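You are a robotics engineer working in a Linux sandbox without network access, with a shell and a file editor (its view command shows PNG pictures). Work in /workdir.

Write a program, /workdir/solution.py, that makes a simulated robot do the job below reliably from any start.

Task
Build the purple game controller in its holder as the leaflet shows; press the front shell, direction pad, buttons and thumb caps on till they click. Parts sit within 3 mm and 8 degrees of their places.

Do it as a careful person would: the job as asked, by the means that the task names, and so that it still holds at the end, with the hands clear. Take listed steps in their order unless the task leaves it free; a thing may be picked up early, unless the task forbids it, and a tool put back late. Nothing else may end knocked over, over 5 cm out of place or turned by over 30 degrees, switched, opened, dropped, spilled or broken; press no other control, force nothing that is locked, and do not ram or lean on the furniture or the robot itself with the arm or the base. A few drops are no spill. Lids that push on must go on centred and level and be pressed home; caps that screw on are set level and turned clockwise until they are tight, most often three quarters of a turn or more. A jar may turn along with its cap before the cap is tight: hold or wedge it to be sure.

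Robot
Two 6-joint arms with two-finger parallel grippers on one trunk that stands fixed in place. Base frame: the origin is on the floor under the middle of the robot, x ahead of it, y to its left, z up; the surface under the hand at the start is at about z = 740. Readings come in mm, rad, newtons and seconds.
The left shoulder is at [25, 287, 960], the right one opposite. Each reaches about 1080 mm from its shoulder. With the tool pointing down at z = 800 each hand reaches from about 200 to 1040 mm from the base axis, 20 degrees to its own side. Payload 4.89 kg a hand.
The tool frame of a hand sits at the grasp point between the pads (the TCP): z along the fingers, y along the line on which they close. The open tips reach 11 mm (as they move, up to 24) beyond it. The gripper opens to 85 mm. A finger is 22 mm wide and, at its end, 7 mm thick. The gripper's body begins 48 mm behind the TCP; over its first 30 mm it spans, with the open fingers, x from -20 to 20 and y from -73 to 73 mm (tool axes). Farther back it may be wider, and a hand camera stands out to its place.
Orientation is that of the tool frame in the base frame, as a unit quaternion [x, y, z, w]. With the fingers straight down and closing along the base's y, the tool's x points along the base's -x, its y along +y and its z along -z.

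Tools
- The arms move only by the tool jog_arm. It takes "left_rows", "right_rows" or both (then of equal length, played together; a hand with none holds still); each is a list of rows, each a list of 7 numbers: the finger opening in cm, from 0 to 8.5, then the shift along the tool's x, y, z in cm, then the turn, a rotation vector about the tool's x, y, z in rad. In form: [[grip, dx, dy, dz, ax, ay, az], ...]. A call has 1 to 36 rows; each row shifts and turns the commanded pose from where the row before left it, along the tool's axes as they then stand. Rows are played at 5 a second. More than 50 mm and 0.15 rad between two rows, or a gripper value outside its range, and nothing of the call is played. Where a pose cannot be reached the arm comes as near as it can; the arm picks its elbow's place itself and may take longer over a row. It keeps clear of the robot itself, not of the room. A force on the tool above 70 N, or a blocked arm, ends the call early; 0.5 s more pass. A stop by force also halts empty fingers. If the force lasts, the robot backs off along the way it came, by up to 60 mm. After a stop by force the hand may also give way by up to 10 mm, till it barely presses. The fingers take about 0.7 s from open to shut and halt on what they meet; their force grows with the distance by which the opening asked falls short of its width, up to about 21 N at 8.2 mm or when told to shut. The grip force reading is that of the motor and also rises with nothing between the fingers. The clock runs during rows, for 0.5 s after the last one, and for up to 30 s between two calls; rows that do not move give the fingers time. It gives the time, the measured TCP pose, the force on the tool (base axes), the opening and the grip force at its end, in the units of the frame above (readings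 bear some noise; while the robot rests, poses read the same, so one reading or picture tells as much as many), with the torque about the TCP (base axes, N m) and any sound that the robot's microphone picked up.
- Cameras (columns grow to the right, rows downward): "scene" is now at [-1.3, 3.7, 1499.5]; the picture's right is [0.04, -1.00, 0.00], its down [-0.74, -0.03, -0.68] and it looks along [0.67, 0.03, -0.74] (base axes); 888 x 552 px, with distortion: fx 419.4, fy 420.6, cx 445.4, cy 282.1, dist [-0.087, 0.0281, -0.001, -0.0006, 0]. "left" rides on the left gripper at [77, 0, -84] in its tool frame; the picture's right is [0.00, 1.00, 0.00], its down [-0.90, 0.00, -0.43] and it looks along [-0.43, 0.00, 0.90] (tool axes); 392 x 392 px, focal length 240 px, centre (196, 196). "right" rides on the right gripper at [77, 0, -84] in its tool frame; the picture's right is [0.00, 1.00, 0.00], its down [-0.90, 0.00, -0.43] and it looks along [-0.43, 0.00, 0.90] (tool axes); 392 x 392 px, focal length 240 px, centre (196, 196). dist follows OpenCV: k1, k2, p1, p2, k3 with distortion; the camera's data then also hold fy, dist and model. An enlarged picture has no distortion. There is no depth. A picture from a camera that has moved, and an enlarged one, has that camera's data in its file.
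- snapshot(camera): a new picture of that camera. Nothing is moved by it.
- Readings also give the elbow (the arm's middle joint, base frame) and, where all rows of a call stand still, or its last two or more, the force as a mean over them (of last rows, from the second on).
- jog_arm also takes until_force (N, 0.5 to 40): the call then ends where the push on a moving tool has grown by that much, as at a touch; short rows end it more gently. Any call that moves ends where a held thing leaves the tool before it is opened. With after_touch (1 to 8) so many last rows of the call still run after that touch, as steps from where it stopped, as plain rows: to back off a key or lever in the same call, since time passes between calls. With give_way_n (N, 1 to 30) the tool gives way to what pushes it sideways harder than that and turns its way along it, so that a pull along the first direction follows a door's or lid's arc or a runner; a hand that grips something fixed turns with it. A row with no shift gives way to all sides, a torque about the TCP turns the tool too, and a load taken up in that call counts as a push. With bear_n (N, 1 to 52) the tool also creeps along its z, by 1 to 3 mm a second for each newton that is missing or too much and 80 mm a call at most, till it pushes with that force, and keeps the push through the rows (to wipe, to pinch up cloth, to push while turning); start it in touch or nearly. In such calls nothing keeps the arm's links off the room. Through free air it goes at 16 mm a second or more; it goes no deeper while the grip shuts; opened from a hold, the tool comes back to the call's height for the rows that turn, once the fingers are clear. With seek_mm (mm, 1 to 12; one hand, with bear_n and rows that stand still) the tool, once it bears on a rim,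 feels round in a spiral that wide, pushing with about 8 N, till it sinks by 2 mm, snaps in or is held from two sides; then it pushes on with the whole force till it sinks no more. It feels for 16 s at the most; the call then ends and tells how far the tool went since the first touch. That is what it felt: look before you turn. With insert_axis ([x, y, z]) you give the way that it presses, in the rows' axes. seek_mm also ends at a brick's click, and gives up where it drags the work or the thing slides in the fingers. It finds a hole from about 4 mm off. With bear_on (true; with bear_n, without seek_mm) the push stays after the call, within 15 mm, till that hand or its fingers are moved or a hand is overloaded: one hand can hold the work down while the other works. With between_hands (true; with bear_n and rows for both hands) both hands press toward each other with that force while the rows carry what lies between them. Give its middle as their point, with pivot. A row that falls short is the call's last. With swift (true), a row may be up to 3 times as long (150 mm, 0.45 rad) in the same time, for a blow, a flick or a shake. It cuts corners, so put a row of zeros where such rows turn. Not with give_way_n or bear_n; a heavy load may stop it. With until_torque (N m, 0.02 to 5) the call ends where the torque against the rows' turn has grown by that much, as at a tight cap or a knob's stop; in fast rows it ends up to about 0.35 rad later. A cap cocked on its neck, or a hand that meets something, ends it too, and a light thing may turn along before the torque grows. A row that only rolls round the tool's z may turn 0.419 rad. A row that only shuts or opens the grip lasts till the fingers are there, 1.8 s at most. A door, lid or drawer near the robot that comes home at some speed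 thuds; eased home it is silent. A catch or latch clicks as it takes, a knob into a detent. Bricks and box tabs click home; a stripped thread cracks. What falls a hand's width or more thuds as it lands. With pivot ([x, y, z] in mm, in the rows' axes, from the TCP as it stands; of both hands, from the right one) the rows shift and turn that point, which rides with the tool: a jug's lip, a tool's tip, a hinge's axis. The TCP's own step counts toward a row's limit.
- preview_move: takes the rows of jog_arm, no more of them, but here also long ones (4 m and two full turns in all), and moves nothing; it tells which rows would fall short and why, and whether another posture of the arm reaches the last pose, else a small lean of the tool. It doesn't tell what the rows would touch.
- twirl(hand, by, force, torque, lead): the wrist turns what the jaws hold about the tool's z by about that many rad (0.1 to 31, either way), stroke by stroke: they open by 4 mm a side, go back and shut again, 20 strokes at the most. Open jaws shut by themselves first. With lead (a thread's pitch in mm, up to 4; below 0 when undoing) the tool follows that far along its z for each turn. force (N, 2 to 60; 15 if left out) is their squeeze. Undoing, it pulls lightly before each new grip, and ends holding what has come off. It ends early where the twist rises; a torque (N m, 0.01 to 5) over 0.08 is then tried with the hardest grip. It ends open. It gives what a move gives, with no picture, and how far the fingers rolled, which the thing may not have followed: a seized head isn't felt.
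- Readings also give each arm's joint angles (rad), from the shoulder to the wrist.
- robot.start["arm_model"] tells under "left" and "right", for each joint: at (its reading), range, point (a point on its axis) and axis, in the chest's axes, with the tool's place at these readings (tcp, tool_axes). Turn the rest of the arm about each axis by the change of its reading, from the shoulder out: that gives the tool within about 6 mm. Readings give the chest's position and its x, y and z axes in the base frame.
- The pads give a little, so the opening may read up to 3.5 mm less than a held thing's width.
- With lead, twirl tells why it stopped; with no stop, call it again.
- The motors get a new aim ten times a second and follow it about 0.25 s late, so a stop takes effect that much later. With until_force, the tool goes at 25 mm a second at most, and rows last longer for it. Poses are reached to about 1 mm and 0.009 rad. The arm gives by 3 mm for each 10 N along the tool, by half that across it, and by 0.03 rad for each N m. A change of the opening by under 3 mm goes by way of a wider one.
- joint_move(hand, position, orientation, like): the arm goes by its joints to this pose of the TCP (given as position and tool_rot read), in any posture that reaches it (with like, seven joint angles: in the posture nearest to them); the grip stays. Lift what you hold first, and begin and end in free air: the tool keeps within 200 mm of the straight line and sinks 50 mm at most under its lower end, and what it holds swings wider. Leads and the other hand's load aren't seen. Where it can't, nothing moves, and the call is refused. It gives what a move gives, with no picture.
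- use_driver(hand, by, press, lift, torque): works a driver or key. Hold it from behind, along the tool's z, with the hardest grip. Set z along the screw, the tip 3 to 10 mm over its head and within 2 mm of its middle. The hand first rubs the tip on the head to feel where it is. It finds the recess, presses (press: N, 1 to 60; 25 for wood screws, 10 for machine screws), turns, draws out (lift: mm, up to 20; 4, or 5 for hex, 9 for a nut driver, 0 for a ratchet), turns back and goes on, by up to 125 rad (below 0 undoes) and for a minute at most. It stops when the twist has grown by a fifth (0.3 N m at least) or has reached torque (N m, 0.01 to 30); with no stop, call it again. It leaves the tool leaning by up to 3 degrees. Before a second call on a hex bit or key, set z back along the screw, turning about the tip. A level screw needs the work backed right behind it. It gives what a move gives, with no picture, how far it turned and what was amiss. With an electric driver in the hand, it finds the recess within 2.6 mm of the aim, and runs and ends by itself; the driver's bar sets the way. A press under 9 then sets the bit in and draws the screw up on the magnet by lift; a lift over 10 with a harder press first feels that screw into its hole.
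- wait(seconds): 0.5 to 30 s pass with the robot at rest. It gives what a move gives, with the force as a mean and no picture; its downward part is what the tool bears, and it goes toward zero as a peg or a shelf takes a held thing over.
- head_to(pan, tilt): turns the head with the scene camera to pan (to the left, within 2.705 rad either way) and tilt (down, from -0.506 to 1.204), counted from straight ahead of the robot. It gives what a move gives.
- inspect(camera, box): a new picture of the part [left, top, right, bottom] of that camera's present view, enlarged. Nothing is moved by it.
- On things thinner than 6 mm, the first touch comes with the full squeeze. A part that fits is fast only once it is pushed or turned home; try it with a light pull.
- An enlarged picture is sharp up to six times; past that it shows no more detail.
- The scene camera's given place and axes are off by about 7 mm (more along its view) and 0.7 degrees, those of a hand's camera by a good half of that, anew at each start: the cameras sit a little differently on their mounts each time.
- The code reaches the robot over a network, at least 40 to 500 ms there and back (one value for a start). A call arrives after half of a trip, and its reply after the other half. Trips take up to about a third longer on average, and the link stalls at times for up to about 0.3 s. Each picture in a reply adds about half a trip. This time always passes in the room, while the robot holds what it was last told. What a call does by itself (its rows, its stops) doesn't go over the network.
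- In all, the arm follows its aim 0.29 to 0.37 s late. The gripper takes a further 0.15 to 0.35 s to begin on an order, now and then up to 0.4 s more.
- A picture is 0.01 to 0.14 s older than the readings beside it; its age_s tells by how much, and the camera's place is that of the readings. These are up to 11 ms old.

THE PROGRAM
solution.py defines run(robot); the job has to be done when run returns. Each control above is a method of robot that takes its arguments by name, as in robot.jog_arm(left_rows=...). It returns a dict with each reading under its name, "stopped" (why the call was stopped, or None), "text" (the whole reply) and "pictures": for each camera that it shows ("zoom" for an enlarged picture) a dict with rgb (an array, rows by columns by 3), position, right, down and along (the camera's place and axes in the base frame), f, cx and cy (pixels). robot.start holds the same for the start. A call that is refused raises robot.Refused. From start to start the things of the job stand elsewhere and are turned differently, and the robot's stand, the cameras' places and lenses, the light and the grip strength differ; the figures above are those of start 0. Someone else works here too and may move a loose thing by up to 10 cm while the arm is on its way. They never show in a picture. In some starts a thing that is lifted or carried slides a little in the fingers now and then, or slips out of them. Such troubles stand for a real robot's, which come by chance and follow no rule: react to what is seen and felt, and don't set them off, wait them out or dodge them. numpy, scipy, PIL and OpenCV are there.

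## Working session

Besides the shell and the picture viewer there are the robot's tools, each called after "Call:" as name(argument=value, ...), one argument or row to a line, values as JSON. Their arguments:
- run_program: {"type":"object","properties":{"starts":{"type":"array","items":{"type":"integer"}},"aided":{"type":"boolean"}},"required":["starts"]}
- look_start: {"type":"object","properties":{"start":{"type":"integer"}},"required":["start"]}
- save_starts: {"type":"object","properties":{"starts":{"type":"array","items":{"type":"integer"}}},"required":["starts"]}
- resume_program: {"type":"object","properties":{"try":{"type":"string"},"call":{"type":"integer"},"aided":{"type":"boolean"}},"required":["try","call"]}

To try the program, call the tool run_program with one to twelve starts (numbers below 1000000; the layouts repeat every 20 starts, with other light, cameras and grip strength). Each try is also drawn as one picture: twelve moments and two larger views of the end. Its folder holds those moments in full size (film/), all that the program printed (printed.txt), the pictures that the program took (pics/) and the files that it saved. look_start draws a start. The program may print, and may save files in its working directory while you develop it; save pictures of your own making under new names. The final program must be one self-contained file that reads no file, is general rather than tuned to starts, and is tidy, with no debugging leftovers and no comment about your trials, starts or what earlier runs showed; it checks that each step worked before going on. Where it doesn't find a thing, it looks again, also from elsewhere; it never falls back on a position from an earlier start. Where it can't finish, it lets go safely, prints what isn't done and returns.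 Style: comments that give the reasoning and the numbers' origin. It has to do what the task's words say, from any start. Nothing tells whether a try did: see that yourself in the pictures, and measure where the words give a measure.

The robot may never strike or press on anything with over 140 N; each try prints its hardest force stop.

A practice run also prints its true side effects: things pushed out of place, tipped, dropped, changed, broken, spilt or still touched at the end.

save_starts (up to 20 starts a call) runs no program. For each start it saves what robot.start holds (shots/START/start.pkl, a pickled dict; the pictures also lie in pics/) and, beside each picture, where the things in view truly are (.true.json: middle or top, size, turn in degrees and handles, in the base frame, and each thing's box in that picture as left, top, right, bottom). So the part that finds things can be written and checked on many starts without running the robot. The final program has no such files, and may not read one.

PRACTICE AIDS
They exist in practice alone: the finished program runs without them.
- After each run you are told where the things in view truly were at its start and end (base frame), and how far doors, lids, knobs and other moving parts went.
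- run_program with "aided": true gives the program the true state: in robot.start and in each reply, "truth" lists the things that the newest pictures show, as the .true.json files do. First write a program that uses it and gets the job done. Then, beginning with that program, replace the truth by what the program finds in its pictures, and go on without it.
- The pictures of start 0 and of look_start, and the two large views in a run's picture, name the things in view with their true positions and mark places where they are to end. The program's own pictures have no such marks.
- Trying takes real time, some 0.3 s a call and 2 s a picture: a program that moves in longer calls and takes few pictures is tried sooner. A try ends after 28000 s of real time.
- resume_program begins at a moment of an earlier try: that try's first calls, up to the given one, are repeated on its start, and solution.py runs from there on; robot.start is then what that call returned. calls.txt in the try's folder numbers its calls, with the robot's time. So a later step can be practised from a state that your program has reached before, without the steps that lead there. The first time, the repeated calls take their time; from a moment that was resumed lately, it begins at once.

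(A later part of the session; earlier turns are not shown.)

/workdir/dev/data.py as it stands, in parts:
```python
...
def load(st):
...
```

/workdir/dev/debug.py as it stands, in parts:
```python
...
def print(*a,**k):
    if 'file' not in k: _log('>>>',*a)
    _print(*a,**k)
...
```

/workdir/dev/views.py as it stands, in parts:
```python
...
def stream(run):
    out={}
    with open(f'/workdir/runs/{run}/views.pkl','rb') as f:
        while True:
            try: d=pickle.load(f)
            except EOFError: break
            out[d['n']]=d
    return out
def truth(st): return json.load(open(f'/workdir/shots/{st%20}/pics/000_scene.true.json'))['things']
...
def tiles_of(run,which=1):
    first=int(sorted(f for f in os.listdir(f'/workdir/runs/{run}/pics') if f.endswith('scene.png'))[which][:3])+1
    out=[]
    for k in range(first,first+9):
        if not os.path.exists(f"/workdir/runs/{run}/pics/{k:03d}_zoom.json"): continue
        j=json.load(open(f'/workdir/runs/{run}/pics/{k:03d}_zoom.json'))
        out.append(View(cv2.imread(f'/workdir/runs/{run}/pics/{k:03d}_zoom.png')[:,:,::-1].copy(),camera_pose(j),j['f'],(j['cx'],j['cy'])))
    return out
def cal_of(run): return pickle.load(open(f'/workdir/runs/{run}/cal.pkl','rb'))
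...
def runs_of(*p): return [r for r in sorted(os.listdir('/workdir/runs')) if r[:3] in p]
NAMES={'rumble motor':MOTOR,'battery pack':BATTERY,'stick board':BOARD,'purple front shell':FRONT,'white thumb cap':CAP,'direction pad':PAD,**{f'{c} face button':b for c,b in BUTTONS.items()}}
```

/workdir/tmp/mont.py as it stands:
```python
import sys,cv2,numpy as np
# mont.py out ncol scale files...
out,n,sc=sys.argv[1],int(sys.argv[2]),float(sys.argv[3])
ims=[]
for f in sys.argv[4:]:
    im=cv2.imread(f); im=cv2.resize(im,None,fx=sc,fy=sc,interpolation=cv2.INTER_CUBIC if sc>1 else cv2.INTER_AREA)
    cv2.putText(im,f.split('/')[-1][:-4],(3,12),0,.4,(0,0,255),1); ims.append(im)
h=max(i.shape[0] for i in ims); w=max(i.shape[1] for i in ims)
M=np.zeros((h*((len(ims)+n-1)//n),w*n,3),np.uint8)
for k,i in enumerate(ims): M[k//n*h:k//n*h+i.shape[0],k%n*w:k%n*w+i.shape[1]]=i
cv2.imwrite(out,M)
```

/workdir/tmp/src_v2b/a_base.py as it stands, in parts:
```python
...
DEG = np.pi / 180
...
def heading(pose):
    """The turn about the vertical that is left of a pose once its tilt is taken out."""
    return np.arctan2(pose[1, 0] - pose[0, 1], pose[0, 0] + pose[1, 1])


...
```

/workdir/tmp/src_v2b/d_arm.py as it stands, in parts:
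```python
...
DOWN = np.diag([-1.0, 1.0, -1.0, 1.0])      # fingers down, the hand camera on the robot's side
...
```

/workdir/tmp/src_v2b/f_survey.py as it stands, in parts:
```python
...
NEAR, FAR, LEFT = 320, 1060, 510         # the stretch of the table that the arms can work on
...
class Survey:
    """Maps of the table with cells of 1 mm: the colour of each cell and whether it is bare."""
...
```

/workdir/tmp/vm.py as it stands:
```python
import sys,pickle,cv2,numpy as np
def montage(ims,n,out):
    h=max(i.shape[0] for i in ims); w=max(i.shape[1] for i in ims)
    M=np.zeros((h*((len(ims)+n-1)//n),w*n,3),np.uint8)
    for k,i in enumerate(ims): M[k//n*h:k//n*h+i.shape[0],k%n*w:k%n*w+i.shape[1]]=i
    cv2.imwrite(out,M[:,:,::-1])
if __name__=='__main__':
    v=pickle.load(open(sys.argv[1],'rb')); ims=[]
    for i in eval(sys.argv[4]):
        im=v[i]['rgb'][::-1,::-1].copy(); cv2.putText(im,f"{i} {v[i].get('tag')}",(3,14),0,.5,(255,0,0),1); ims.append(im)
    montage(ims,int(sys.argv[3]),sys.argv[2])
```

```bash
cd /workdir && sed -n 1,80p runs/024_start59/log.txt | cut -c1-200; ls runs/024_start59/film; cat runs/024_start59/printed.txt | head -30; python3 - <<'E'
import json
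for t in json.load(open('/workdir/shots/19/pics/000_scene.true.json'))['things']: print(t['name'],t.get('centre') or t.get('top'),t.get('size'),t.get('yaw'))
E
```

```text
[25 33.5] calib [695.94  99.95 739.95] yaw -90.0 tilt 0.1 0.92 [ 0.5   2.31 -1.65]
[38 58.3] calib [696.43  99.89 740.1 ] yaw -90.1 tilt 0.0 0.91 [1.7  0.13 4.95]
[38 58.3] stock {'left motor': (637, -20), 'right motor': (728, 340), 'battery': (556, 349), 'board': (523, 67), 'front shell': (739, -146), 'direction pad': (534, 214), 'white button': (562, 171), 'y
[38 58.3] >>> finding the holder: done
[38 58.3] plan left motor left yaw 66 room [8.39] 
[40 68.1] measure locate 0.93 [636.77 -19.83 740.  ] yaw -115.2 tilt 0.0
[40 68.1] plan left motor left yaw 65 room [9.39] 
[45 75.3] check_grasp3 fit 0.88 d(tool) [-0.21 -0.07  0.  ] [-0.  -0.  -0.1]
[48 81.1] check_grasp0 fit 0.86 d(tool) [-0.02 -0.01 -0.  ] [-0.   0.   0.1]
[49 81.1] check_holder fit 0.90 d(tool) [ 0.06  0.08 -0.  ] [-0. -0. -0.]
[54 90.2] bear 3 [-65.14 -28.88  13.23] yaw 0.0 tilt 0.0 [ 0.5  0.6 -1.1]
[54 90.2] release [667.55 165.01 753.3 ] yaw -90.0 tilt 0.0 [ 0.5  0.6 -1.1]
[57 93.7] check_holder fit 0.94 d(tool) [ 0.16 -0.25 -0.  ] [-0.  0. -0.]
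[58 93.7] check_seated locate 0.79 d(tool) [-0.02 -0.27 -0.  ] [ 0.  -0.   0.1]
[58 93.7] >>> left motor: done
[58 93.7] plan right motor left yaw 3 room [35.52] 
[60 98.2] measure locate 0.86 [729.24 340.04 740.  ] yaw -13.0 tilt 0.0
[60 98.2] plan right motor left yaw 2 room [34.72] 
[65 105.6] check_grasp3 fit 0.82 d(tool) [ 0.88 -0.03 -0.01] [-0.   0.  -0.3]
[67 109.0] STOP stopped in row 1 (left hand): the held thing left the tool; the comman [729.4 339.5 792.6]
[68 110.5] >>> right motor: INJECTED slip at row 8/16
[82 120.8] stock {'right motor': (730, 363), 'battery': (556, 349), 'board': (523, 67), 'front shell': (739, -146), 'direction pad': (534, 214), 'white button': (562, 171), 'yellow button': (560, -35)
[83 120.8] TRUTH survey [([667.0, 165.0, 762.0], -90.0, 0), ([731.0, 367.0, 751.0], 11.0, 90)]
[87 138.9] examine locate_fallen 0.60 [733.77 354.35 751.12] yaw -161.3 tilt 91.1
[89 144.7] examine either_end_up 0.74 [733.83 354.64 750.99] yaw 23.5 tilt 89.6
[89 144.7] plan right motor left yaw 11 room [4.39] RIGHTING 0 w 24.7
[97 165.6] STOP stopped in row 9 (left hand): the force on the tool changed by as much [458.2 159.7 772.4]
[97 165.6] release [458.47 147.33 750.82] yaw 12.2 tilt 89.3 [ 0.2 -0.4  0. ]
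[103 175.9] examine locate_fallen 0.81 [452.74 147.35 751.28] yaw -18.4 tilt 90.6
[105 181.6] examine either_end_up 0.78 [452.72 147.36 751.39] yaw -18.0 tilt 90.8
[105 181.6] plan right motor left yaw 90 room [8.87] RIGHTING -33 w 22.0
[113 206.9] STOP stopped in row 9 (left hand): the force on the tool changed by as much [449.7 159.2 779.4]
[113 206.9] release [457.73 159.24 742.16] yaw -107.7 tilt 10.6 [1.2 0.3 0. ]
[119 218.1] examine locate_fallen 0.65 [460.27 158.01 762.59] yaw 100.3 tilt 179.9
[121 223.9] examine either_end_up 0.87 [460.22 158.02 740.45] yaw -106.9 tilt 0.2
[121 223.9] plan right motor left yaw -2 room [37.18] 
[127 234.3] check_grasp3 fit 0.80 d(tool) [ 0.48 -0.04  0.01] [-0.   0.  -0.5]
[130 240.3] check_grasp0 fit 0.72 d(tool) [1.26 0.21 0.02] [ 0.  -0.  -0.8]
[130 240.3] >>> right motor: it does not sit in the fingers as it should
[133 248.6] STOP stopped in row 4 (left hand): the force on the tool changed by as much [461.4 160.4 780.3]
[133 248.6] release [460.23 160.19 743.05] yaw -89.7 tilt 0.0 [-0.1  0.3  0.1]
[139 259.2] examine locate_fallen 0.85 [461.02 160.04 739.72] yaw -89.1 tilt 0.3
[141 265.1] examine either_end_up 0.83 [460.94 159.93 740.36] yaw -88.9 tilt 0.1
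[141 265.1] plan right motor left yaw 1 room [35.38] 
[147 275.3] check_grasp3 fit 0.82 d(tool) [ 0.39 -0.03  0.01] [-0.  -0.   0.1]
[150 281.4] check_grasp0 fit 0.82 d(tool) [-0.01  0.    0.  ] [-0.  -0.  -0.3]
[151 281.4] check_holder fit 0.67 d(tool) [-0.14  0.27  0.  ] [-0.   0.  -0.1]
[156 290.5] bear 3 [ 65.38 -29.01  12.41] yaw -0.1 tilt 0.0 [-0.7 -0.3 -0.5]
[156 290.5] release [667.75  34.56 752.54] yaw -90.1 tilt 0.0 [-0.7 -0.3 -0.5]
[159 293.8] check_holder fit 0.83 d(tool) [-0.43 -0.    0.  ] [-0.   0.  -0.1]
[160 293.8] check_seated locate 0.75 d(tool) [ 0.2  -0.08 -0.  ] [ 0.  -0.   0.1]
[160 293.8] >>> right motor: done
[160 293.8] plan battery left yaw 3 room [36.36] 
[162 298.1] measure locate 0.89 [556.31 348.58 740.  ] yaw -87.4 tilt 0.0
[162 298.1] plan battery left yaw 3 room [36.75] 
[167 304.9] check_grasp3 fit 0.82 d(tool) [ 0.31 -0.01  0.02] [-0.   0.  -0.2]
[170 313.7] >>> battery: INJECTED slip at row 14/15
[182 321.1] stock {'battery': None, 'board': (523, 67), 'front shell': (739, -146), 'direction pad': (534, 214), 'white button': (562, 171), 'yellow button': (560, -35), 'pink button': (711, 227), 'te
[183 321.1] TRUTH survey [([709.0, 109.0, 757.0], -94.0, 9)]
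[187 338.3] examine locate_fallen 0.82 [709.8  109.55 752.16] yaw -94.0 tilt 8.6
[189 349.8] examine either_end_up 0.76 [709.8  109.5  751.94] yaw -94.0 tilt 8.6
[189 349.8] plan battery left yaw -4 room [1.87] 
[195 360.8] check_grasp3 fit 0.78 d(tool) [ 0.33 -0.03 -0.01] [-0. -0.  0.]
[198 365.3] check_grasp0 fit 0.89 d(tool) [ 0.07 -0.01  0.02] [-0.  0.  0.]
[199 365.3] check_holder fit 0.89 d(tool) [ 0.61 -0.06  0.  ] [-0. -0.  0.]
[204 374.1] bear 3 [ 0.2  18.79 13.08] yaw 0.0 tilt 0.0 [-1.1  0.6  3.2]
[206 375.1] check_grasp1 fit 0.87 d(tool) [-0.05  0.01 -0.01] [-0. -0. -0.]
[208 378.9] bear 3 [-0.18 17.55  8.19] yaw 0.2 tilt 0.0 [-0.5  0.7  1.1]
[208 378.9] release [714.11 100.08 748.28] yaw -89.7 tilt 0.0 [-0.5  0.7  1.1]
[211 382.7] check_holder fit 0.90 d(tool) [-0.51  0.06  0.  ] [-0. -0. -0.]
[212 382.7] check_seated locate 0.79 d(tool) [ 0.59  0.05 -0.  ] [-0.  -0.  -0.2]
[212 382.7] >>> battery: done
[212 382.7] plan board right yaw -6 room [39.39] 
[215 392.1] measure locate 0.96 [522.63  67.84 740.  ] yaw 84.0 tilt 0.0
[215 392.1] measure locate_propped 0.96 [522.62  67.83 740.  ] yaw 84.1 tilt 0.2
[215 392.1] plan board right yaw -6 room [40.39] 
[220 399.9] check_grasp3 fit 0.92 d(tool) [-0.47 -0.02  0.02] [-0.  0. -0.]
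[223 408.7] check_grasp0 fit 0.92 d(tool) [-0.06  0.02  0.02] [0. 0. 0.]
[224 408.7] check_holder fit 0.32 d(tool) [-0.51 -0.07 -0.  ] [ 0. -0. -0.]
[224 408.7] check_holder locate 0.17 d(tool) [ 5.42 -2.73  0.02] [-0.   0.   7.7]
00_0s.png
01_43s.png
02_98s.png
03_139s.png
04_228s.png
05_317s.png
06_452s.png
07_584s.png
08_692s.png
09_811s.png
10_887s.png
11_1037s.png
finding the holder: done
left motor: done
right motor: INJECTED slip at row 8/16
right motor: it does not sit in the fingers as it should
right motor: done
battery: INJECTED slip at row 14/15
battery: done
board: done
front shell: the arm stopped in row 6 (right hand): the held thing left the tool; the commanded pose is now the measured one
front shell: done
direction pad: done
white button: INJECTED slip at row 11/13
white button: done
yellow button: done
pink button: done
teal button: done
orange button: done
left thumb cap: INJECTED slip at row 4/9
left thumb cap: the arm stopped in row 15 (left hand): the held thing left the tool; the commanded pose is now the measured one
left thumb cap: done
right thumb cap: done
making sure that nothing has come off: done
taking the hands away: done
rumble motor [636.0, -20.0, 752.0] [22.0, 21.0, 25.0] -115.0
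rumble motor [729.0, 340.0, 752.0] [22.0, 21.0, 25.0] -12.0
battery pack [556.0, 349.0, 744.0] [44.0, 28.0, 9.0] -87.0
stick board [523.0, 68.0, 750.0] [112.0, 42.0, 20.0] 84.0
purple front shell [739.0, -146.0, 748.0] [165.0, 103.0, 16.0] 112.0
white thumb cap [769.0, 269.0, 749.0] [20.0, 20.0, 19.0] -93.0
white thumb cap [807.0, 227.0, 749.0] [20.0, 20.0, 19.0] -59.0
direction pad [534.0, 214.0, 747.0] [28.0, 28.0, 14.0] -98.0
orange face button [612.0, 293.0, 747.0] [12.0, 12.0, 14.0] -97.0
teal face button [589.0, 35.0, 747.0] [12.0, 12.0, 14.0] -117.0
pink face button [711.0, 228.0, 747.0] [12.0, 12.0, 14.0] 116.0
yellow face button [559.0, -35.0, 747.0] [12.0, 12.0, 14.0] 150.0
white face button [562.0, 171.0, 747.0] [12.0, 12.0, 14.0] -109.0
dust washer [631.0, 455.0, 761.0] [38.0, 36.0, 2.0] -90.0
board rest [619.0, -100.0, 747.0] [88.0, 34.0, 14.0] -90.0
shaft cover [695.0, 455.0, 764.0] [13.0, 13.0, 33.0] -90.0
```

View /workdir/runs/024_start59/o082_survey.jpg

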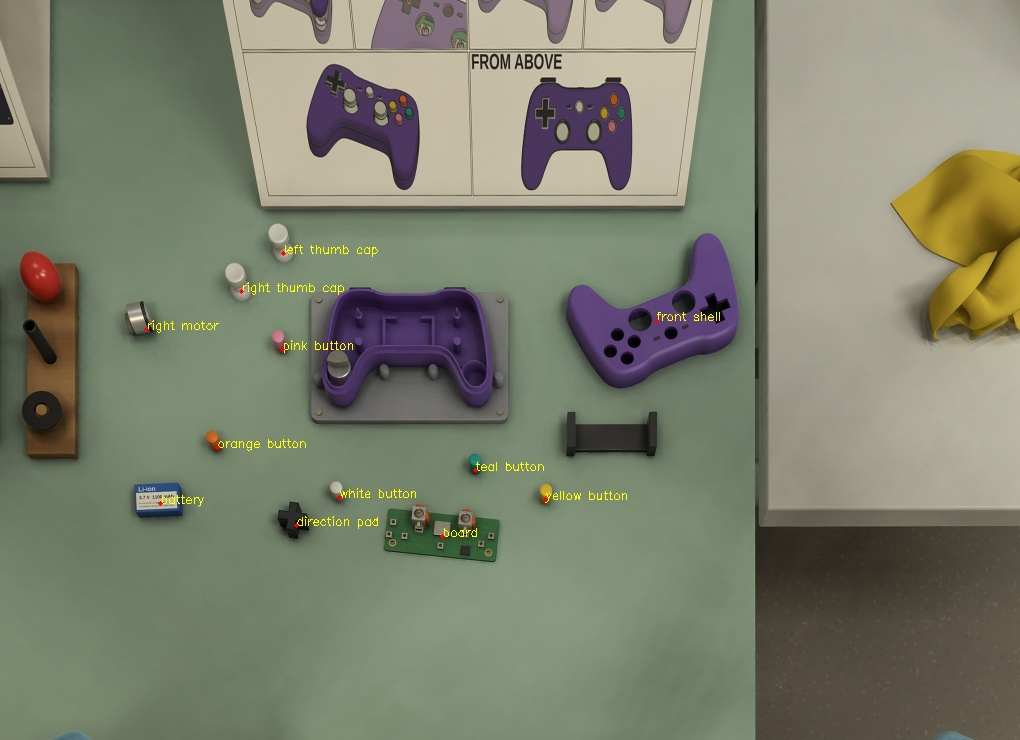

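```bash
cd /workdir/dev && cat util.py | head -30; python3 - <<'E'
from views import *
S=stream('024_start59')
for n in (85,87,89,101,103,105,117,119,121):
    if n in S:
        t=S[n]['tool']; print(n,t[:3,3].round(0),'yaw',round(heading(t@DOWN)/DEG),'z axis',t[:3,2].round(2),'cam',S[n]['camera'][:3,3].round(0))
E
cd /workdir; python3 tmp/mont.py tmp/m.png 2 0.8 runs/024_start59/film/02_98s.png runs/024_start59/film/03_139s.png runs/024_start59/film/04_228s.png runs/024_start59/film/11_1037s.png
```

```text
import sys,pickle,glob,time; sys.path[:0]=['/workdir','/workdir/tmp']
from plain import *
import plain as S
from vm import montage
np.set_printoptions(suppress=True,precision=2,linewidth=170)
def mk(d,err=np.eye(4)): return View(d['rgb'],d['camera']@err,d['focal'],d['centre'],d['tool'],d['opening'])
def overlay(v,shape,pose,text='',k=1):
    im=cv2.resize(v.rgb,None,fx=k,fy=k,interpolation=cv2.INTER_CUBIC)
    at,ac,off,tr=match_edges(v,shape,pose,.4)
    for q,o,t in zip((v.project(at)+.5)*k-.5,off,tr):
        cv2.circle(im,(int(q[0]*16),int(q[1]*16)),16,(0,255,255) if t>.5 and abs(o)<.28 else (255,0,0),-1,cv2.LINE_AA,4)
    if v.tool is not None: im=im[::-1,::-1].copy()
    cv2.putText(im,text,(3,14),0,.5,(255,0,0),1); return im
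def desc(p): return f"{p[:3,3].round(2)} yaw {heading(p)/DEG:.2f} tilt {tilt(p)/DEG:.1f}"
85 [733. 361. 827.] yaw -45 z axis [ 0. -0. -1.] cam [682. 415. 907.]
87 [733. 366. 827.] yaw 45 z axis [ 0.  0. -1.] cam [679. 314. 906.]
89 [732. 367. 824.] yaw 0 z axis [ 0.   -0.01 -1.  ] cam [657. 369. 903.]
101 [461. 159. 823.] yaw -45 z axis [ 0. -0. -1.] cam [409. 213. 903.]
103 [459. 160. 825.] yaw 45 z axis [ 0.  0. -1.] cam [404. 109. 905.]
105 [456. 160. 824.] yaw 0 z axis [ 0. -0. -1.] cam [381. 161. 904.]
117 [461. 159. 828.] yaw -45 z axis [-0. -0. -1.] cam [410. 213. 908.]
119 [462. 158. 829.] yaw 45 z axis [-0. -0. -1.] cam [409. 107. 909.]
121 [430. 157. 817.] yaw 0 z axis [ 0.43  0.   -0.9 ] cam [329. 159. 857.]
```

View /workdir/tmp/m.png

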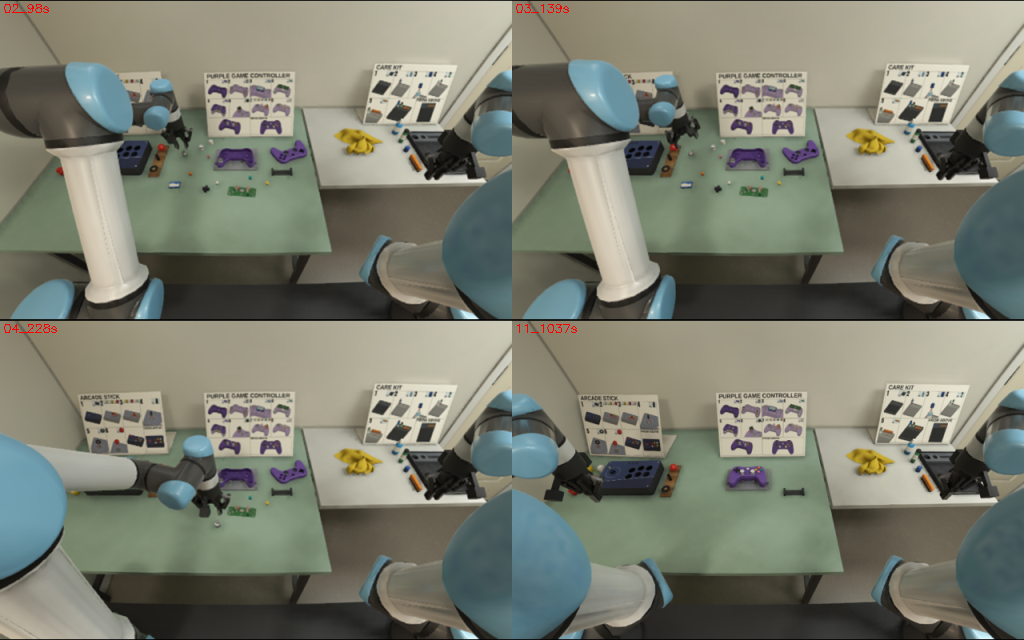

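```bash
cd /workdir && python3 - <<'E'
import cv2,numpy as np
ims=[]
for f in ('00_0s','02_98s','03_139s','04_228s','05_317s','11_1037s'):
    im=cv2.imread(f'runs/024_start59/film/{f}.png'); h,w=im.shape[:2]; print(im.shape)
    c=im[int(h*.12):int(h*.65),int(w*.08):int(w*.48)]
    ims.append(cv2.resize(c,None,fx=2.2,fy=2.2,interpolation=cv2.INTER_CUBIC))
cv2.imwrite('tmp/m.png',np.vstack([np.hstack(ims[:3]),np.hstack(ims[3:])]))
E
ls runs/024_start59/ | grep -v '^o'; ls runs/024_start59/pics | grep scene
```

```text
(400, 640, 3)
(400, 640, 3)
(400, 640, 3)
(400, 640, 3)
(400, 640, 3)
(400, 640, 3)
cal.pkl
calls.txt
film
film.png
log.txt
pics
printed.txt
solution.py
views.pkl
000_scene.json
000_scene.png
005_scene.json
005_scene.png
089_scene.json
089_scene.png
099_scene.json
099_scene.png
204_scene.json
204_scene.png
214_scene.json
214_scene.png
282_scene.json
282_scene.png
292_scene.json
292_scene.png
361_scene.json
361_scene.png
371_scene.json
371_scene.png
523_scene.json
523_scene.png
533_scene.json
533_scene.png
550_scene.json
550_scene.png
560_scene.json
560_scene.png
```

View /workdir/tmp/m.png

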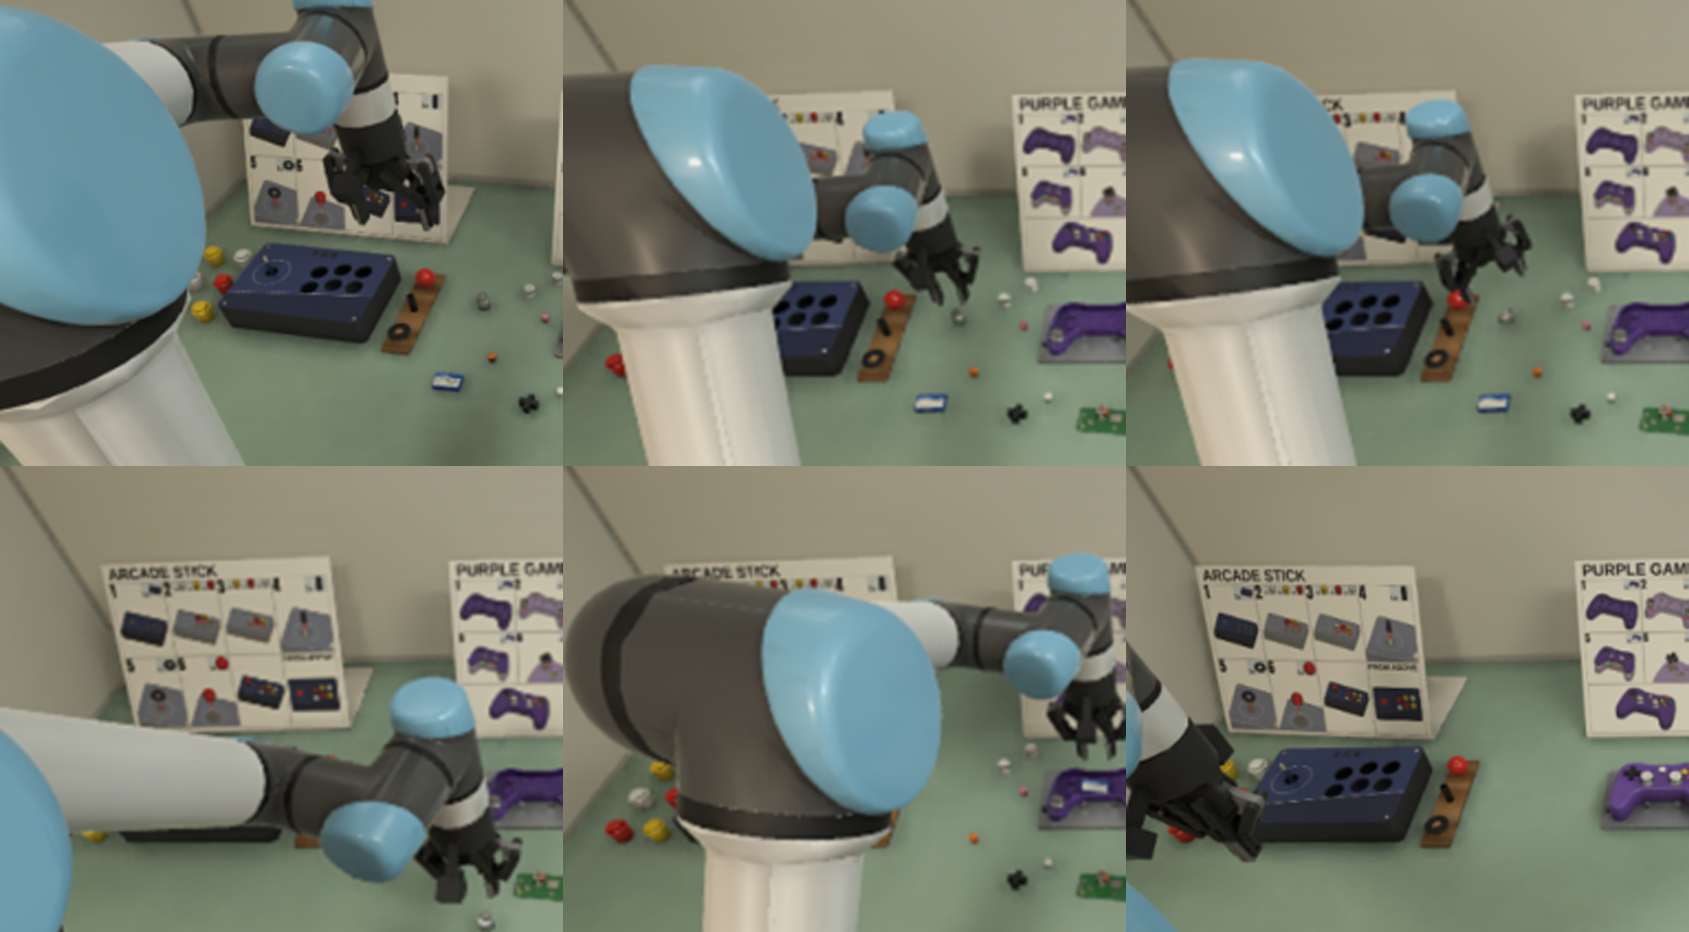

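```bash
cd /workdir && python3 - <<'E'
import cv2,numpy as np
ims=[]
for f in ('06_452s','07_584s','08_692s','09_811s','10_887s','11_1037s'):
    im=cv2.imread(f'runs/024_start59/film/{f}.png'); h,w=im.shape[:2]
    c=im[int(h*.12):int(h*.65),int(w*.08):int(w*.48)]
    ims.append(cv2.resize(c,None,fx=2.2,fy=2.2,interpolation=cv2.INTER_CUBIC))
cv2.imwrite('tmp/m.png',np.vstack([np.hstack(ims[:3]),np.hstack(ims[3:])]))
E
grep -n -E "thumb cap|TRUTH|examine|STOP" runs/024_start59/log.txt | awk -F'[][ ]' '$3>700' | cut -c1-190
```

```text
188:[464 814.1] plan left thumb cap left yaw -0 room [9.76] 
190:[466 816.7] plan left thumb cap left yaw -0 room [9.76] 
192:[474 830.4] >>> left thumb cap: INJECTED slip at row 4/9
193:[486 837.4] stock {'left thumb cap': None, 'right thumb cap': (768, 268)}
194:[487 837.4] TRUTH survey [([769.0, 269.0, 749.0], -93.0, 0), ([776.0, 130.0, 749.0], 178.0, 90)]
195:[491 851.4] examine locate_fallen 0.80 [775.92 120.52 749.33] yaw 177.5 tilt 89.7
196:[493 857.1] examine either_end_up 0.79 [775.92 120.53 749.37] yaw 177.6 tilt 89.7
197:[493 857.1] plan left thumb cap left yaw -2 room [-11.] RIGHTING 0 w 19.1
198:[499 871.1] STOP stopped in row 15 (left hand): the held thing left the tool; the comma [587.   58.4 812.3]
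199:[499 871.1] >>> left thumb cap: the arm stopped in row 15 (left hand): the held thing left the tool; the commanded pose is now the measured one
200:[513 881.6] stock {'left thumb cap': (588, 57), 'right thumb cap': (768, 268)}
201:[514 881.6] TRUTH survey [([769.0, 269.0, 749.0], -93.0, 0), ([589.0, 57.0, 749.0], 179.0, 90)]
202:[518 896.0] examine locate_fallen 0.79 [588.81  47.38 749.61] yaw 178.7 tilt 90.0
203:[520 899.9] examine either_end_up 0.84 [588.8   47.41 749.57] yaw 178.7 tilt 90.0
204:[520 899.9] plan left thumb cap left yaw -91 room [3.] RIGHTING 47 w 20.2
205:[528 923.2] STOP stopped in row 8 (left hand): the force on the tool changed by as much [573.9 159.5 772.4]
207:[534 934.9] examine locate_fallen 0.90 [561.6  160.62 739.88] yaw 0.0 tilt 0.2
208:[536 939.7] examine either_end_up 0.86 [561.68 160.44 739.99] yaw -0.0 tilt 0.7
209:[536 939.7] plan left thumb cap left yaw -0 room [47.61] 
219:[561 979.4] >>> left thumb cap: done
220:[566 987.2] examine locate_fallen 0.89 [769.38 269.08 740.27] yaw 0.0 tilt 0.2
221:[568 991.8] examine either_end_up 0.83 [769.43 268.94 740.16] yaw 0.0 tilt 0.5
222:[568 991.8] plan right thumb cap left yaw 0 room [31.16] 
233:[593 1032.6] >>> right thumb cap: done
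```

View /workdir/tmp/m.png

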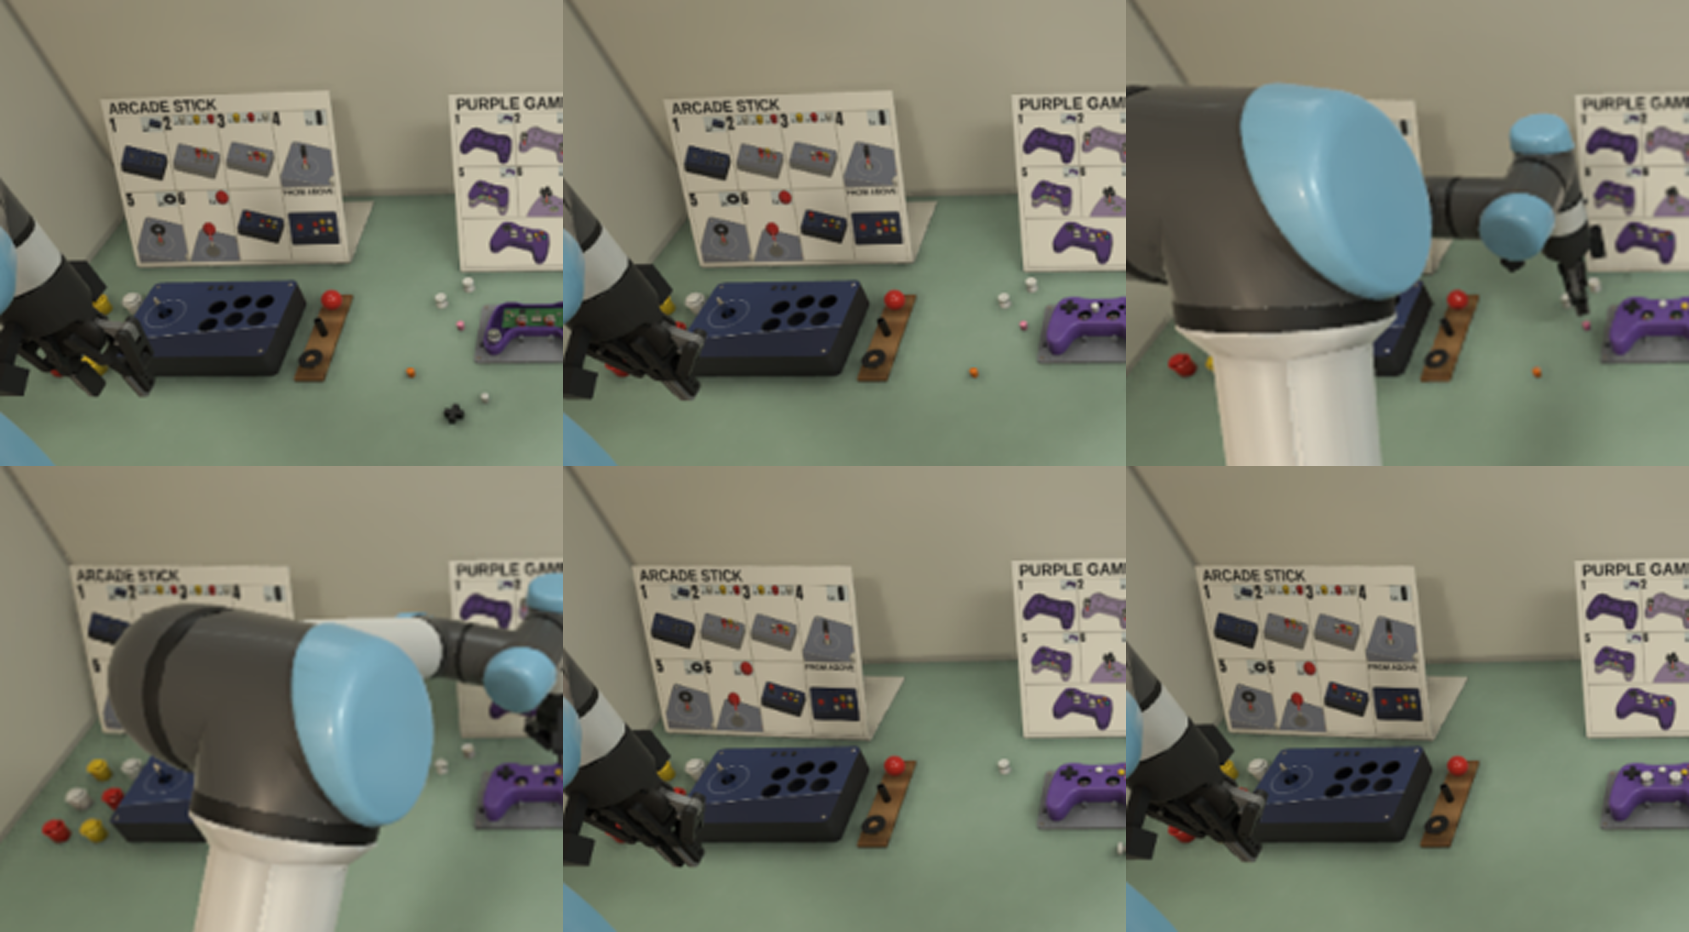

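```bash
cd /workdir && awk -F'[][ ]' '$3>560 && $3<700' runs/024_start59/log.txt | cut -c1-190; awk '$2>580 && $2<695' runs/024_start59/calls.txt | tr '\n' ';'
```

```text
[310 561.2] measure locate 0.98 [562.7  170.71 740.  ] yaw -0.0 tilt 0.0
[310 561.2] plan white button left yaw 75 room [8.39] 
[315 568.0] check_grasp3 fit 0.87 d(tool) [-0.24  0.02 -0.  ] [-0.  0.  0.]
[318 576.2] >>> white button: INJECTED slip at row 11/13
[330 583.4] stock {'white button': (886, 465), 'yellow button': (560, -35), 'pink button': (711, 227), 'teal button': (590, 34), 'orange button': (612, 293), 'left thumb cap': (807, 226), 'r
[331 583.4] TRUTH survey [([712.0, 106.0, 786.0], 172.0, 0)]
[335 599.2] examine locate_fallen 0.28 [900.17 458.02 746.97] yaw -11.4 tilt 147.8
[339 608.2] examine locate_fallen 0.88 [712.46 106.23 779.51] yaw 0.0 tilt 0.2
[341 614.1] examine either_end_up 0.87 [712.34 106.08 779.15] yaw -0.0 tilt 0.6
[341 614.1] plan white button left yaw -0 room [11.58] 
[347 622.9] check_grasp3 fit 0.83 d(tool) [0.31 0.04 0.  ] [-0.  0.  0.]
[350 626.8] check_grasp0 fit 0.83 d(tool) [ 0.07 -0.01  0.01] [-0. -0.  0.]
[351 626.8] check_holder fit 0.97 d(tool) [-0.16 -0.09  0.  ] [ 0.  -0.   0.1]
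[355 634.1] bear 3 [-0.   29.73 34.75] yaw 90.1 tilt 0.0 [ 1.2 -0.1  0. ]
[355 634.1] release [727.03  99.89 774.84] yaw -0.0 tilt 0.0 [ 1.2 -0.1  0. ]
[362 646.5] HEARD snap
[362 646.5] bear 2 [ 0.05 30.19 43.01] yaw 90.1 tilt 0.1 [-0.2 -0.5  2.2]
[363 648.4] bear 5 [ 0.05 30.19 42.91] yaw 90.1 tilt 0.1 [-0.5  0.9  4.9]
[364 649.8] >>> white button: done
[364 649.8] plan yellow button left yaw 0 room [29.] 
[366 652.6] measure locate 0.99 [559.56 -34.96 740.  ] yaw 0.0 tilt 0.0
[366 652.6] plan yellow button left yaw 0 room [29.] 
[371 659.4] check_grasp3 fit 0.86 d(tool) [-0.31  0.02 -0.  ] [0. 0. 0.]
[374 665.1] check_grasp0 fit 0.88 d(tool) [-0.06  0.   -0.  ] [0. 0. 0.]
[375 665.1] check_holder fit 0.82 d(tool) [ 0.33 -0.14 -0.  ] [-0.   0.  -0.1]
[380 673.5] bear 3 [35.97 23.87 34.79] yaw 90.2 tilt 0.0 [-0.2  0.4 -0.6]
[380 673.5] release [720.8   63.82 774.9 ] yaw 0.1 tilt 0.0 [-0.2  0.4 -0.6]
[387 685.8] HEARD snap
[387 685.8] bear 2 [36.75 23.87 42.89] yaw 90.1 tilt 0.1 [-0.3 -0.8  2.2]
[388 687.6] bear 5 [36.75 24.01 42.79] yaw 90.1 tilt 0.2 [-1.6  0.2  7.1]
[389 689.1] >>> yellow button: done
[389 689.1] plan pink button left yaw -75 room [12.] 
[391 692.5] measure locate 0.94 [711.43 227.79 740.  ] yaw -0.0 tilt 0.0
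[391 692.5] plan pink button left yaw 75 room [12.] 
320 583.4 s jog_arm;321 583.6 s snapshot;322 584.0 s inspect;323 584.5 s inspect;324 584.9 s inspect;325 585.3 s inspect;326 585.7 s inspect;327 586.1 s inspect;328 586.5 s inspect;329 586.9 s inspect;330 587.3 s inspect;331 589.5 s snapshot;332 593.9 s jog_arm;333 594.2 s inspect;334 599.2 s jog_arm;335 599.5 s inspect;336 604.1 s jog_arm;337 604.4 s inspect;338 608.2 s jog_arm;339 608.5 s inspect;340 614.1 s jog_arm;341 614.3 s inspect;342 616.7 s jog_arm;343 618.1 s jog_arm;344 620.0 s jog_arm;345 621.0 s joint_move;346 622.9 s jog_arm;347 623.2 s inspect;348 625.4 s jog_arm;349 626.8 s jog_arm;350 627.1 s inspect;351 627.5 s inspect;352 629.1 s jog_arm;353 631.0 s jog_arm;354 632.0 s joint_move;355 634.1 s jog_arm;356 636.0 s jog_arm;357 637.5 s jog_arm;358 638.9 s jog_arm;359 640.4 s jog_arm;360 642.2 s jog_arm;361 643.3 s joint_move;362 646.5 s jog_arm;363 648.4 s jog_arm;364 649.8 s jog_arm;365 652.6 s jog_arm;366 652.9 s inspect;367 654.7 s jog_arm;368 656.5 s jog_arm;369 657.6 s joint_move;370 659.4 s jog_arm;371 659.7 s inspect;372 661.9 s jog_arm;373 665.1 s jog_arm;374 665.4 s inspect;375 665.8 s inspect;376 667.4 s jog_arm;377 669.3 s jog_arm;378 670.3 s joint_move;379 671.4 s joint_move;380 673.5 s jog_arm;381 675.3 s jog_arm;382 676.8 s jog_arm;383 678.2 s jog_arm;384 679.6 s jog_arm;385 681.5 s jog_arm;386 682.5 s joint_move;387 685.8 s jog_arm;388 687.6 s jog_arm;389 689.1 s jog_arm;390 692.5 s jog_arm;391 692.7 s inspect;
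```

```bash
cd /workdir; cd dev; python3 - <<'E'
from views import *
import ast
for r in runs_of('015','016','017','019','020','021','022','023','024'):
    try:
        cal=cal_of(r); sv=Survey(tiles_of(r),cal['correction'])
    except Exception as e: print(r,'skip',type(e)); continue
    st=int(r.split('start')[1]); T=truth(st)
    cols=sv.bare.any(0); first=sv.bare.argmax(0)[cols]
    back=FAR-np.percentile(first,75); H=cal['holder'][:2,3]
    P=[t for t in T if t['name'] in NAMES]; m=max(P,key=lambda t:(t.get('centre') or t['top'])[0]); c=m.get('centre') or m['top']
    print(r,'H',H.round(0),'back',back,'back-H',round(back-H[0]),'farthest',m['name'],round(c[0]-back),round(c[1]-H[1]), 'motors',[(round(t['centre'][0]-back),round(t['centre'][1]-H[1])) for t in P if 'motor' in t['name']])
E
```

```text
015_start23 H [647.  50.] back 827.0 back-H 180 farthest battery pack -52 -47 motors [(-359, 51), (-431, 151)]
015_start28 H [ 696. -100.] back 875.0 back-H 179 farthest battery pack -49 -96 motors [(-54, 175), (-339, -29)]
015_start33 H [696.  50.] back 871.0 back-H 175 farthest white thumb cap -125 226 motors [(-266, 251), (-350, 56)]
015_start38 H [746. 100.] back 921.0 back-H 175 farthest rumble motor -29 110 motors [(-29, 110), (-52, 230)]
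016_start40 H [796. -50.] back 943.0 back-H 147 farthest rumble motor -37 243 motors [(-181, 233), (-37, 243)]
016_start41 H [646. 100.] back 822.0 back-H 176 farthest rumble motor -38 83 motors [(-38, 83), (-324, 108)]
016_start42 H [696.  50.] back 864.0 back-H 168 farthest rumble motor -46 72 motors [(-56, 4), (-46, 72)]
016_start44 H [646. -50.] back 826.0 back-H 180 farthest battery pack -13 199 motors [(-331, 212), (-88, 158)]
016_start45 H [696.  51.] back 875.0 back-H 179 farthest rumble motor -42 -78 motors [(-179, 269), (-42, -78)]
016_start46 H [696.  50.] back 861.0 back-H 165 farthest white thumb cap -43 120 motors [(-167, -152), (-184, 269)]
016_start47 H [695. -99.] back 858.0 back-H 163 farthest rumble motor -50 43 motors [(-339, 137), (-50, 43)]
016_start49 H [646.  50.] back 829.0 back-H 183 farthest battery pack -12 214 motors [(-73, 132), (-407, 123)]
016_start50 H [646. -50.] back 829.0 back-H 183 farthest purple front shell -118 -195 motors [(-348, 198), (-205, 244)]
016_start51 H [645.   1.] back 816.0 back-H 171 farthest rumble motor -81 198 motors [(-422, 179), (-81, 198)]
016_start52 H [646.   0.] back 818.0 back-H 172 farthest battery pack -48 90 motors [(-49, -95), (-332, 143)]
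016_start54 H [645. -50.] back 801.75 back-H 157 farthest battery pack 36 225 motors [(-204, -148), (-248, 277)]
017_start42 skip <class 'FileNotFoundError'>
019_start40 H [796. -50.] back 943.0 back-H 147 farthest rumble motor -37 243 motors [(-181, 233), (-37, 243)]
019_start47 H [695. -99.] back 858.0 back-H 163 farthest rumble motor -50 43 motors [(-339, 137), (-50, 43)]
019_start55 H [ 645. -100.] back 825.0 back-H 180 farthest rumble motor -81 98 motors [(-111, 235), (-81, 98)]
019_start56 H [746.   0.] back 924.0 back-H 178 farthest rumble motor -43 246 motors [(-43, 246), (-322, 191)]
020_start57 H [797.   1.] back 963.0 back-H 166 farthest battery pack -58 92 motors [(-139, 133), (-404, 69)]
020_start59 H [697.  99.] back 845.0 back-H 148 farthest white thumb cap -38 128 motors [(-209, -119), (-116, 241)]
020_start60 H [795. -50.] back 942.0 back-H 147 farthest rumble motor -36 243 motors [(-180, 233), (-36, 243)]
020_start62 H [696.  50.] back 863.0 back-H 167 farthest rumble motor -45 72 motors [(-55, 4), (-45, 72)]
020_start65 H [695.  50.] back 873.0 back-H 178 farthest rumble motor -40 -77 motors [(-177, 270), (-40, -77)]
020_start70 H [644. -49.] back 828.0 back-H 184 farthest purple front shell -117 -196 motors [(-347, 197), (-204, 243)]
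021_start41 H [646. 100.] back 822.0 back-H 176 farthest rumble motor -38 83 motors [(-38, 83), (-324, 108)]
022_start41 H [646. 100.] back 822.0 back-H 176 farthest rumble motor -38 83 motors [(-38, 83), (-324, 108)]
023_start70 skip <class 'FileNotFoundError'>
024_start59 H [697. 101.] back 845.0 back-H 148 farthest white thumb cap -38 126 motors [(-209, -121), (-116, 239)]
024_start63 H [645.  50.] back 824.5 back-H 179 farthest battery pack -50 -47 motors [(-356, 51), (-428, 151)]
024_start65 H [694.  50.] back 873.0 back-H 179 farthest rumble motor -40 -77 motors [(-177, 270), (-40, -77)]
024_start68 H [ 696. -100.] back 874.0 back-H 178 farthest battery pack -48 -96 motors [(-53, 175), (-338, -29)]
024_start69 H [647.  49.] back 829.0 back-H 182 farthest battery pack -12 215 motors [(-73, 133), (-407, 124)]
024_start70 H [644. -49.] back 828.0 back-H 184 farthest purple front shell -117 -196 motors [(-347, 197), (-204, 243)]
024_start73 H [694.  50.] back 872.0 back-H 178 farthest white thumb cap -126 226 motors [(-267, 251), (-351, 56)]
024_start78 H [746.  99.] back 924.0 back-H 178 farthest rumble motor -32 111 motors [(-32, 111), (-55, 231)]
```

```bash
cd /workdir/dev; python3 - <<'E'
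from views import *
import ast
for r in runs_of('015','016','017','019','020','021','022','023','024'):
    try: L=open(f'/workdir/runs/{r}/log.txt').read().split('\n')
    except: continue
    prev=None; dirty=False
    for l in L:
        if 'slip' in l or 'left the tool' in l: dirty=True
        if ': done' in l: dirty=False
        if '] stock ' in l:
            try: d=ast.literal_eval(l.split('stock ')[1])
            except: continue
            if prev and not dirty:
                for k,v in d.items():
                    kind=k.split()[-1] if 'motor' in k or 'cap' in k else k
                    olds=[p for n,p in prev.items() if p and n.endswith(kind)]
                    if v and olds and min(np.hypot(*np.subtract(v,o)) for o in olds)>12: print(r,l[:12],k,olds,'->',v)
            prev=d
E
```

```text
015_start23 [317 474.5]  right thumb cap [(720, 187), (673, 206)] -> (728, 196)
015_start33 [109 157.1]  board [(531, -35)] -> (459, 128)
016_start42 [128 181.1]  front shell [(749, -175)] -> (776, -207)
016_start45 [86 148.4] s right motor [(695, 320), (833, -26)] -> (310, 421)
016_start46 [53 82.6] st left motor [(678, 319), (694, -102)] -> (743, 310)
016_start50 [68 88.6] st right motor [(623, 194), (480, 148)] -> (306, 426)
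016_start51 [178 300.8]  white button [(839, 367)] -> (534, -2)
016_start51 [197 324.9]  white button [(534, -2)] -> (527, 67)
016_start54 [250 374.9]  pink button [(578, 87)] -> (503, 43)
019_start47 [108 194.9]  board [(475, -128)] -> (434, -92)
019_start55 [51 73.2] st left motor [(743, -2), (713, 134)] -> (733, 95)
020_start57 [71 88.4] st right motor [(825, 134), (561, 70)] -> (525, 127)
024_start63 [51 79.5] st right motor [(466, 101), (394, 200)] -> (467, 196)
024_start65 [51 69.9] st left motor [(831, -26), (696, 320)] -> (831, 57)
024_start70 [133 251.7]  right motor [(529, 112), (624, 194)] -> (544, 137)
024_start73 [114 204.8]  board [(531, -35)] -> (459, 139)
024_start78 [248 363.6]  direction pad [(583, 119)] -> (508, 130)
```

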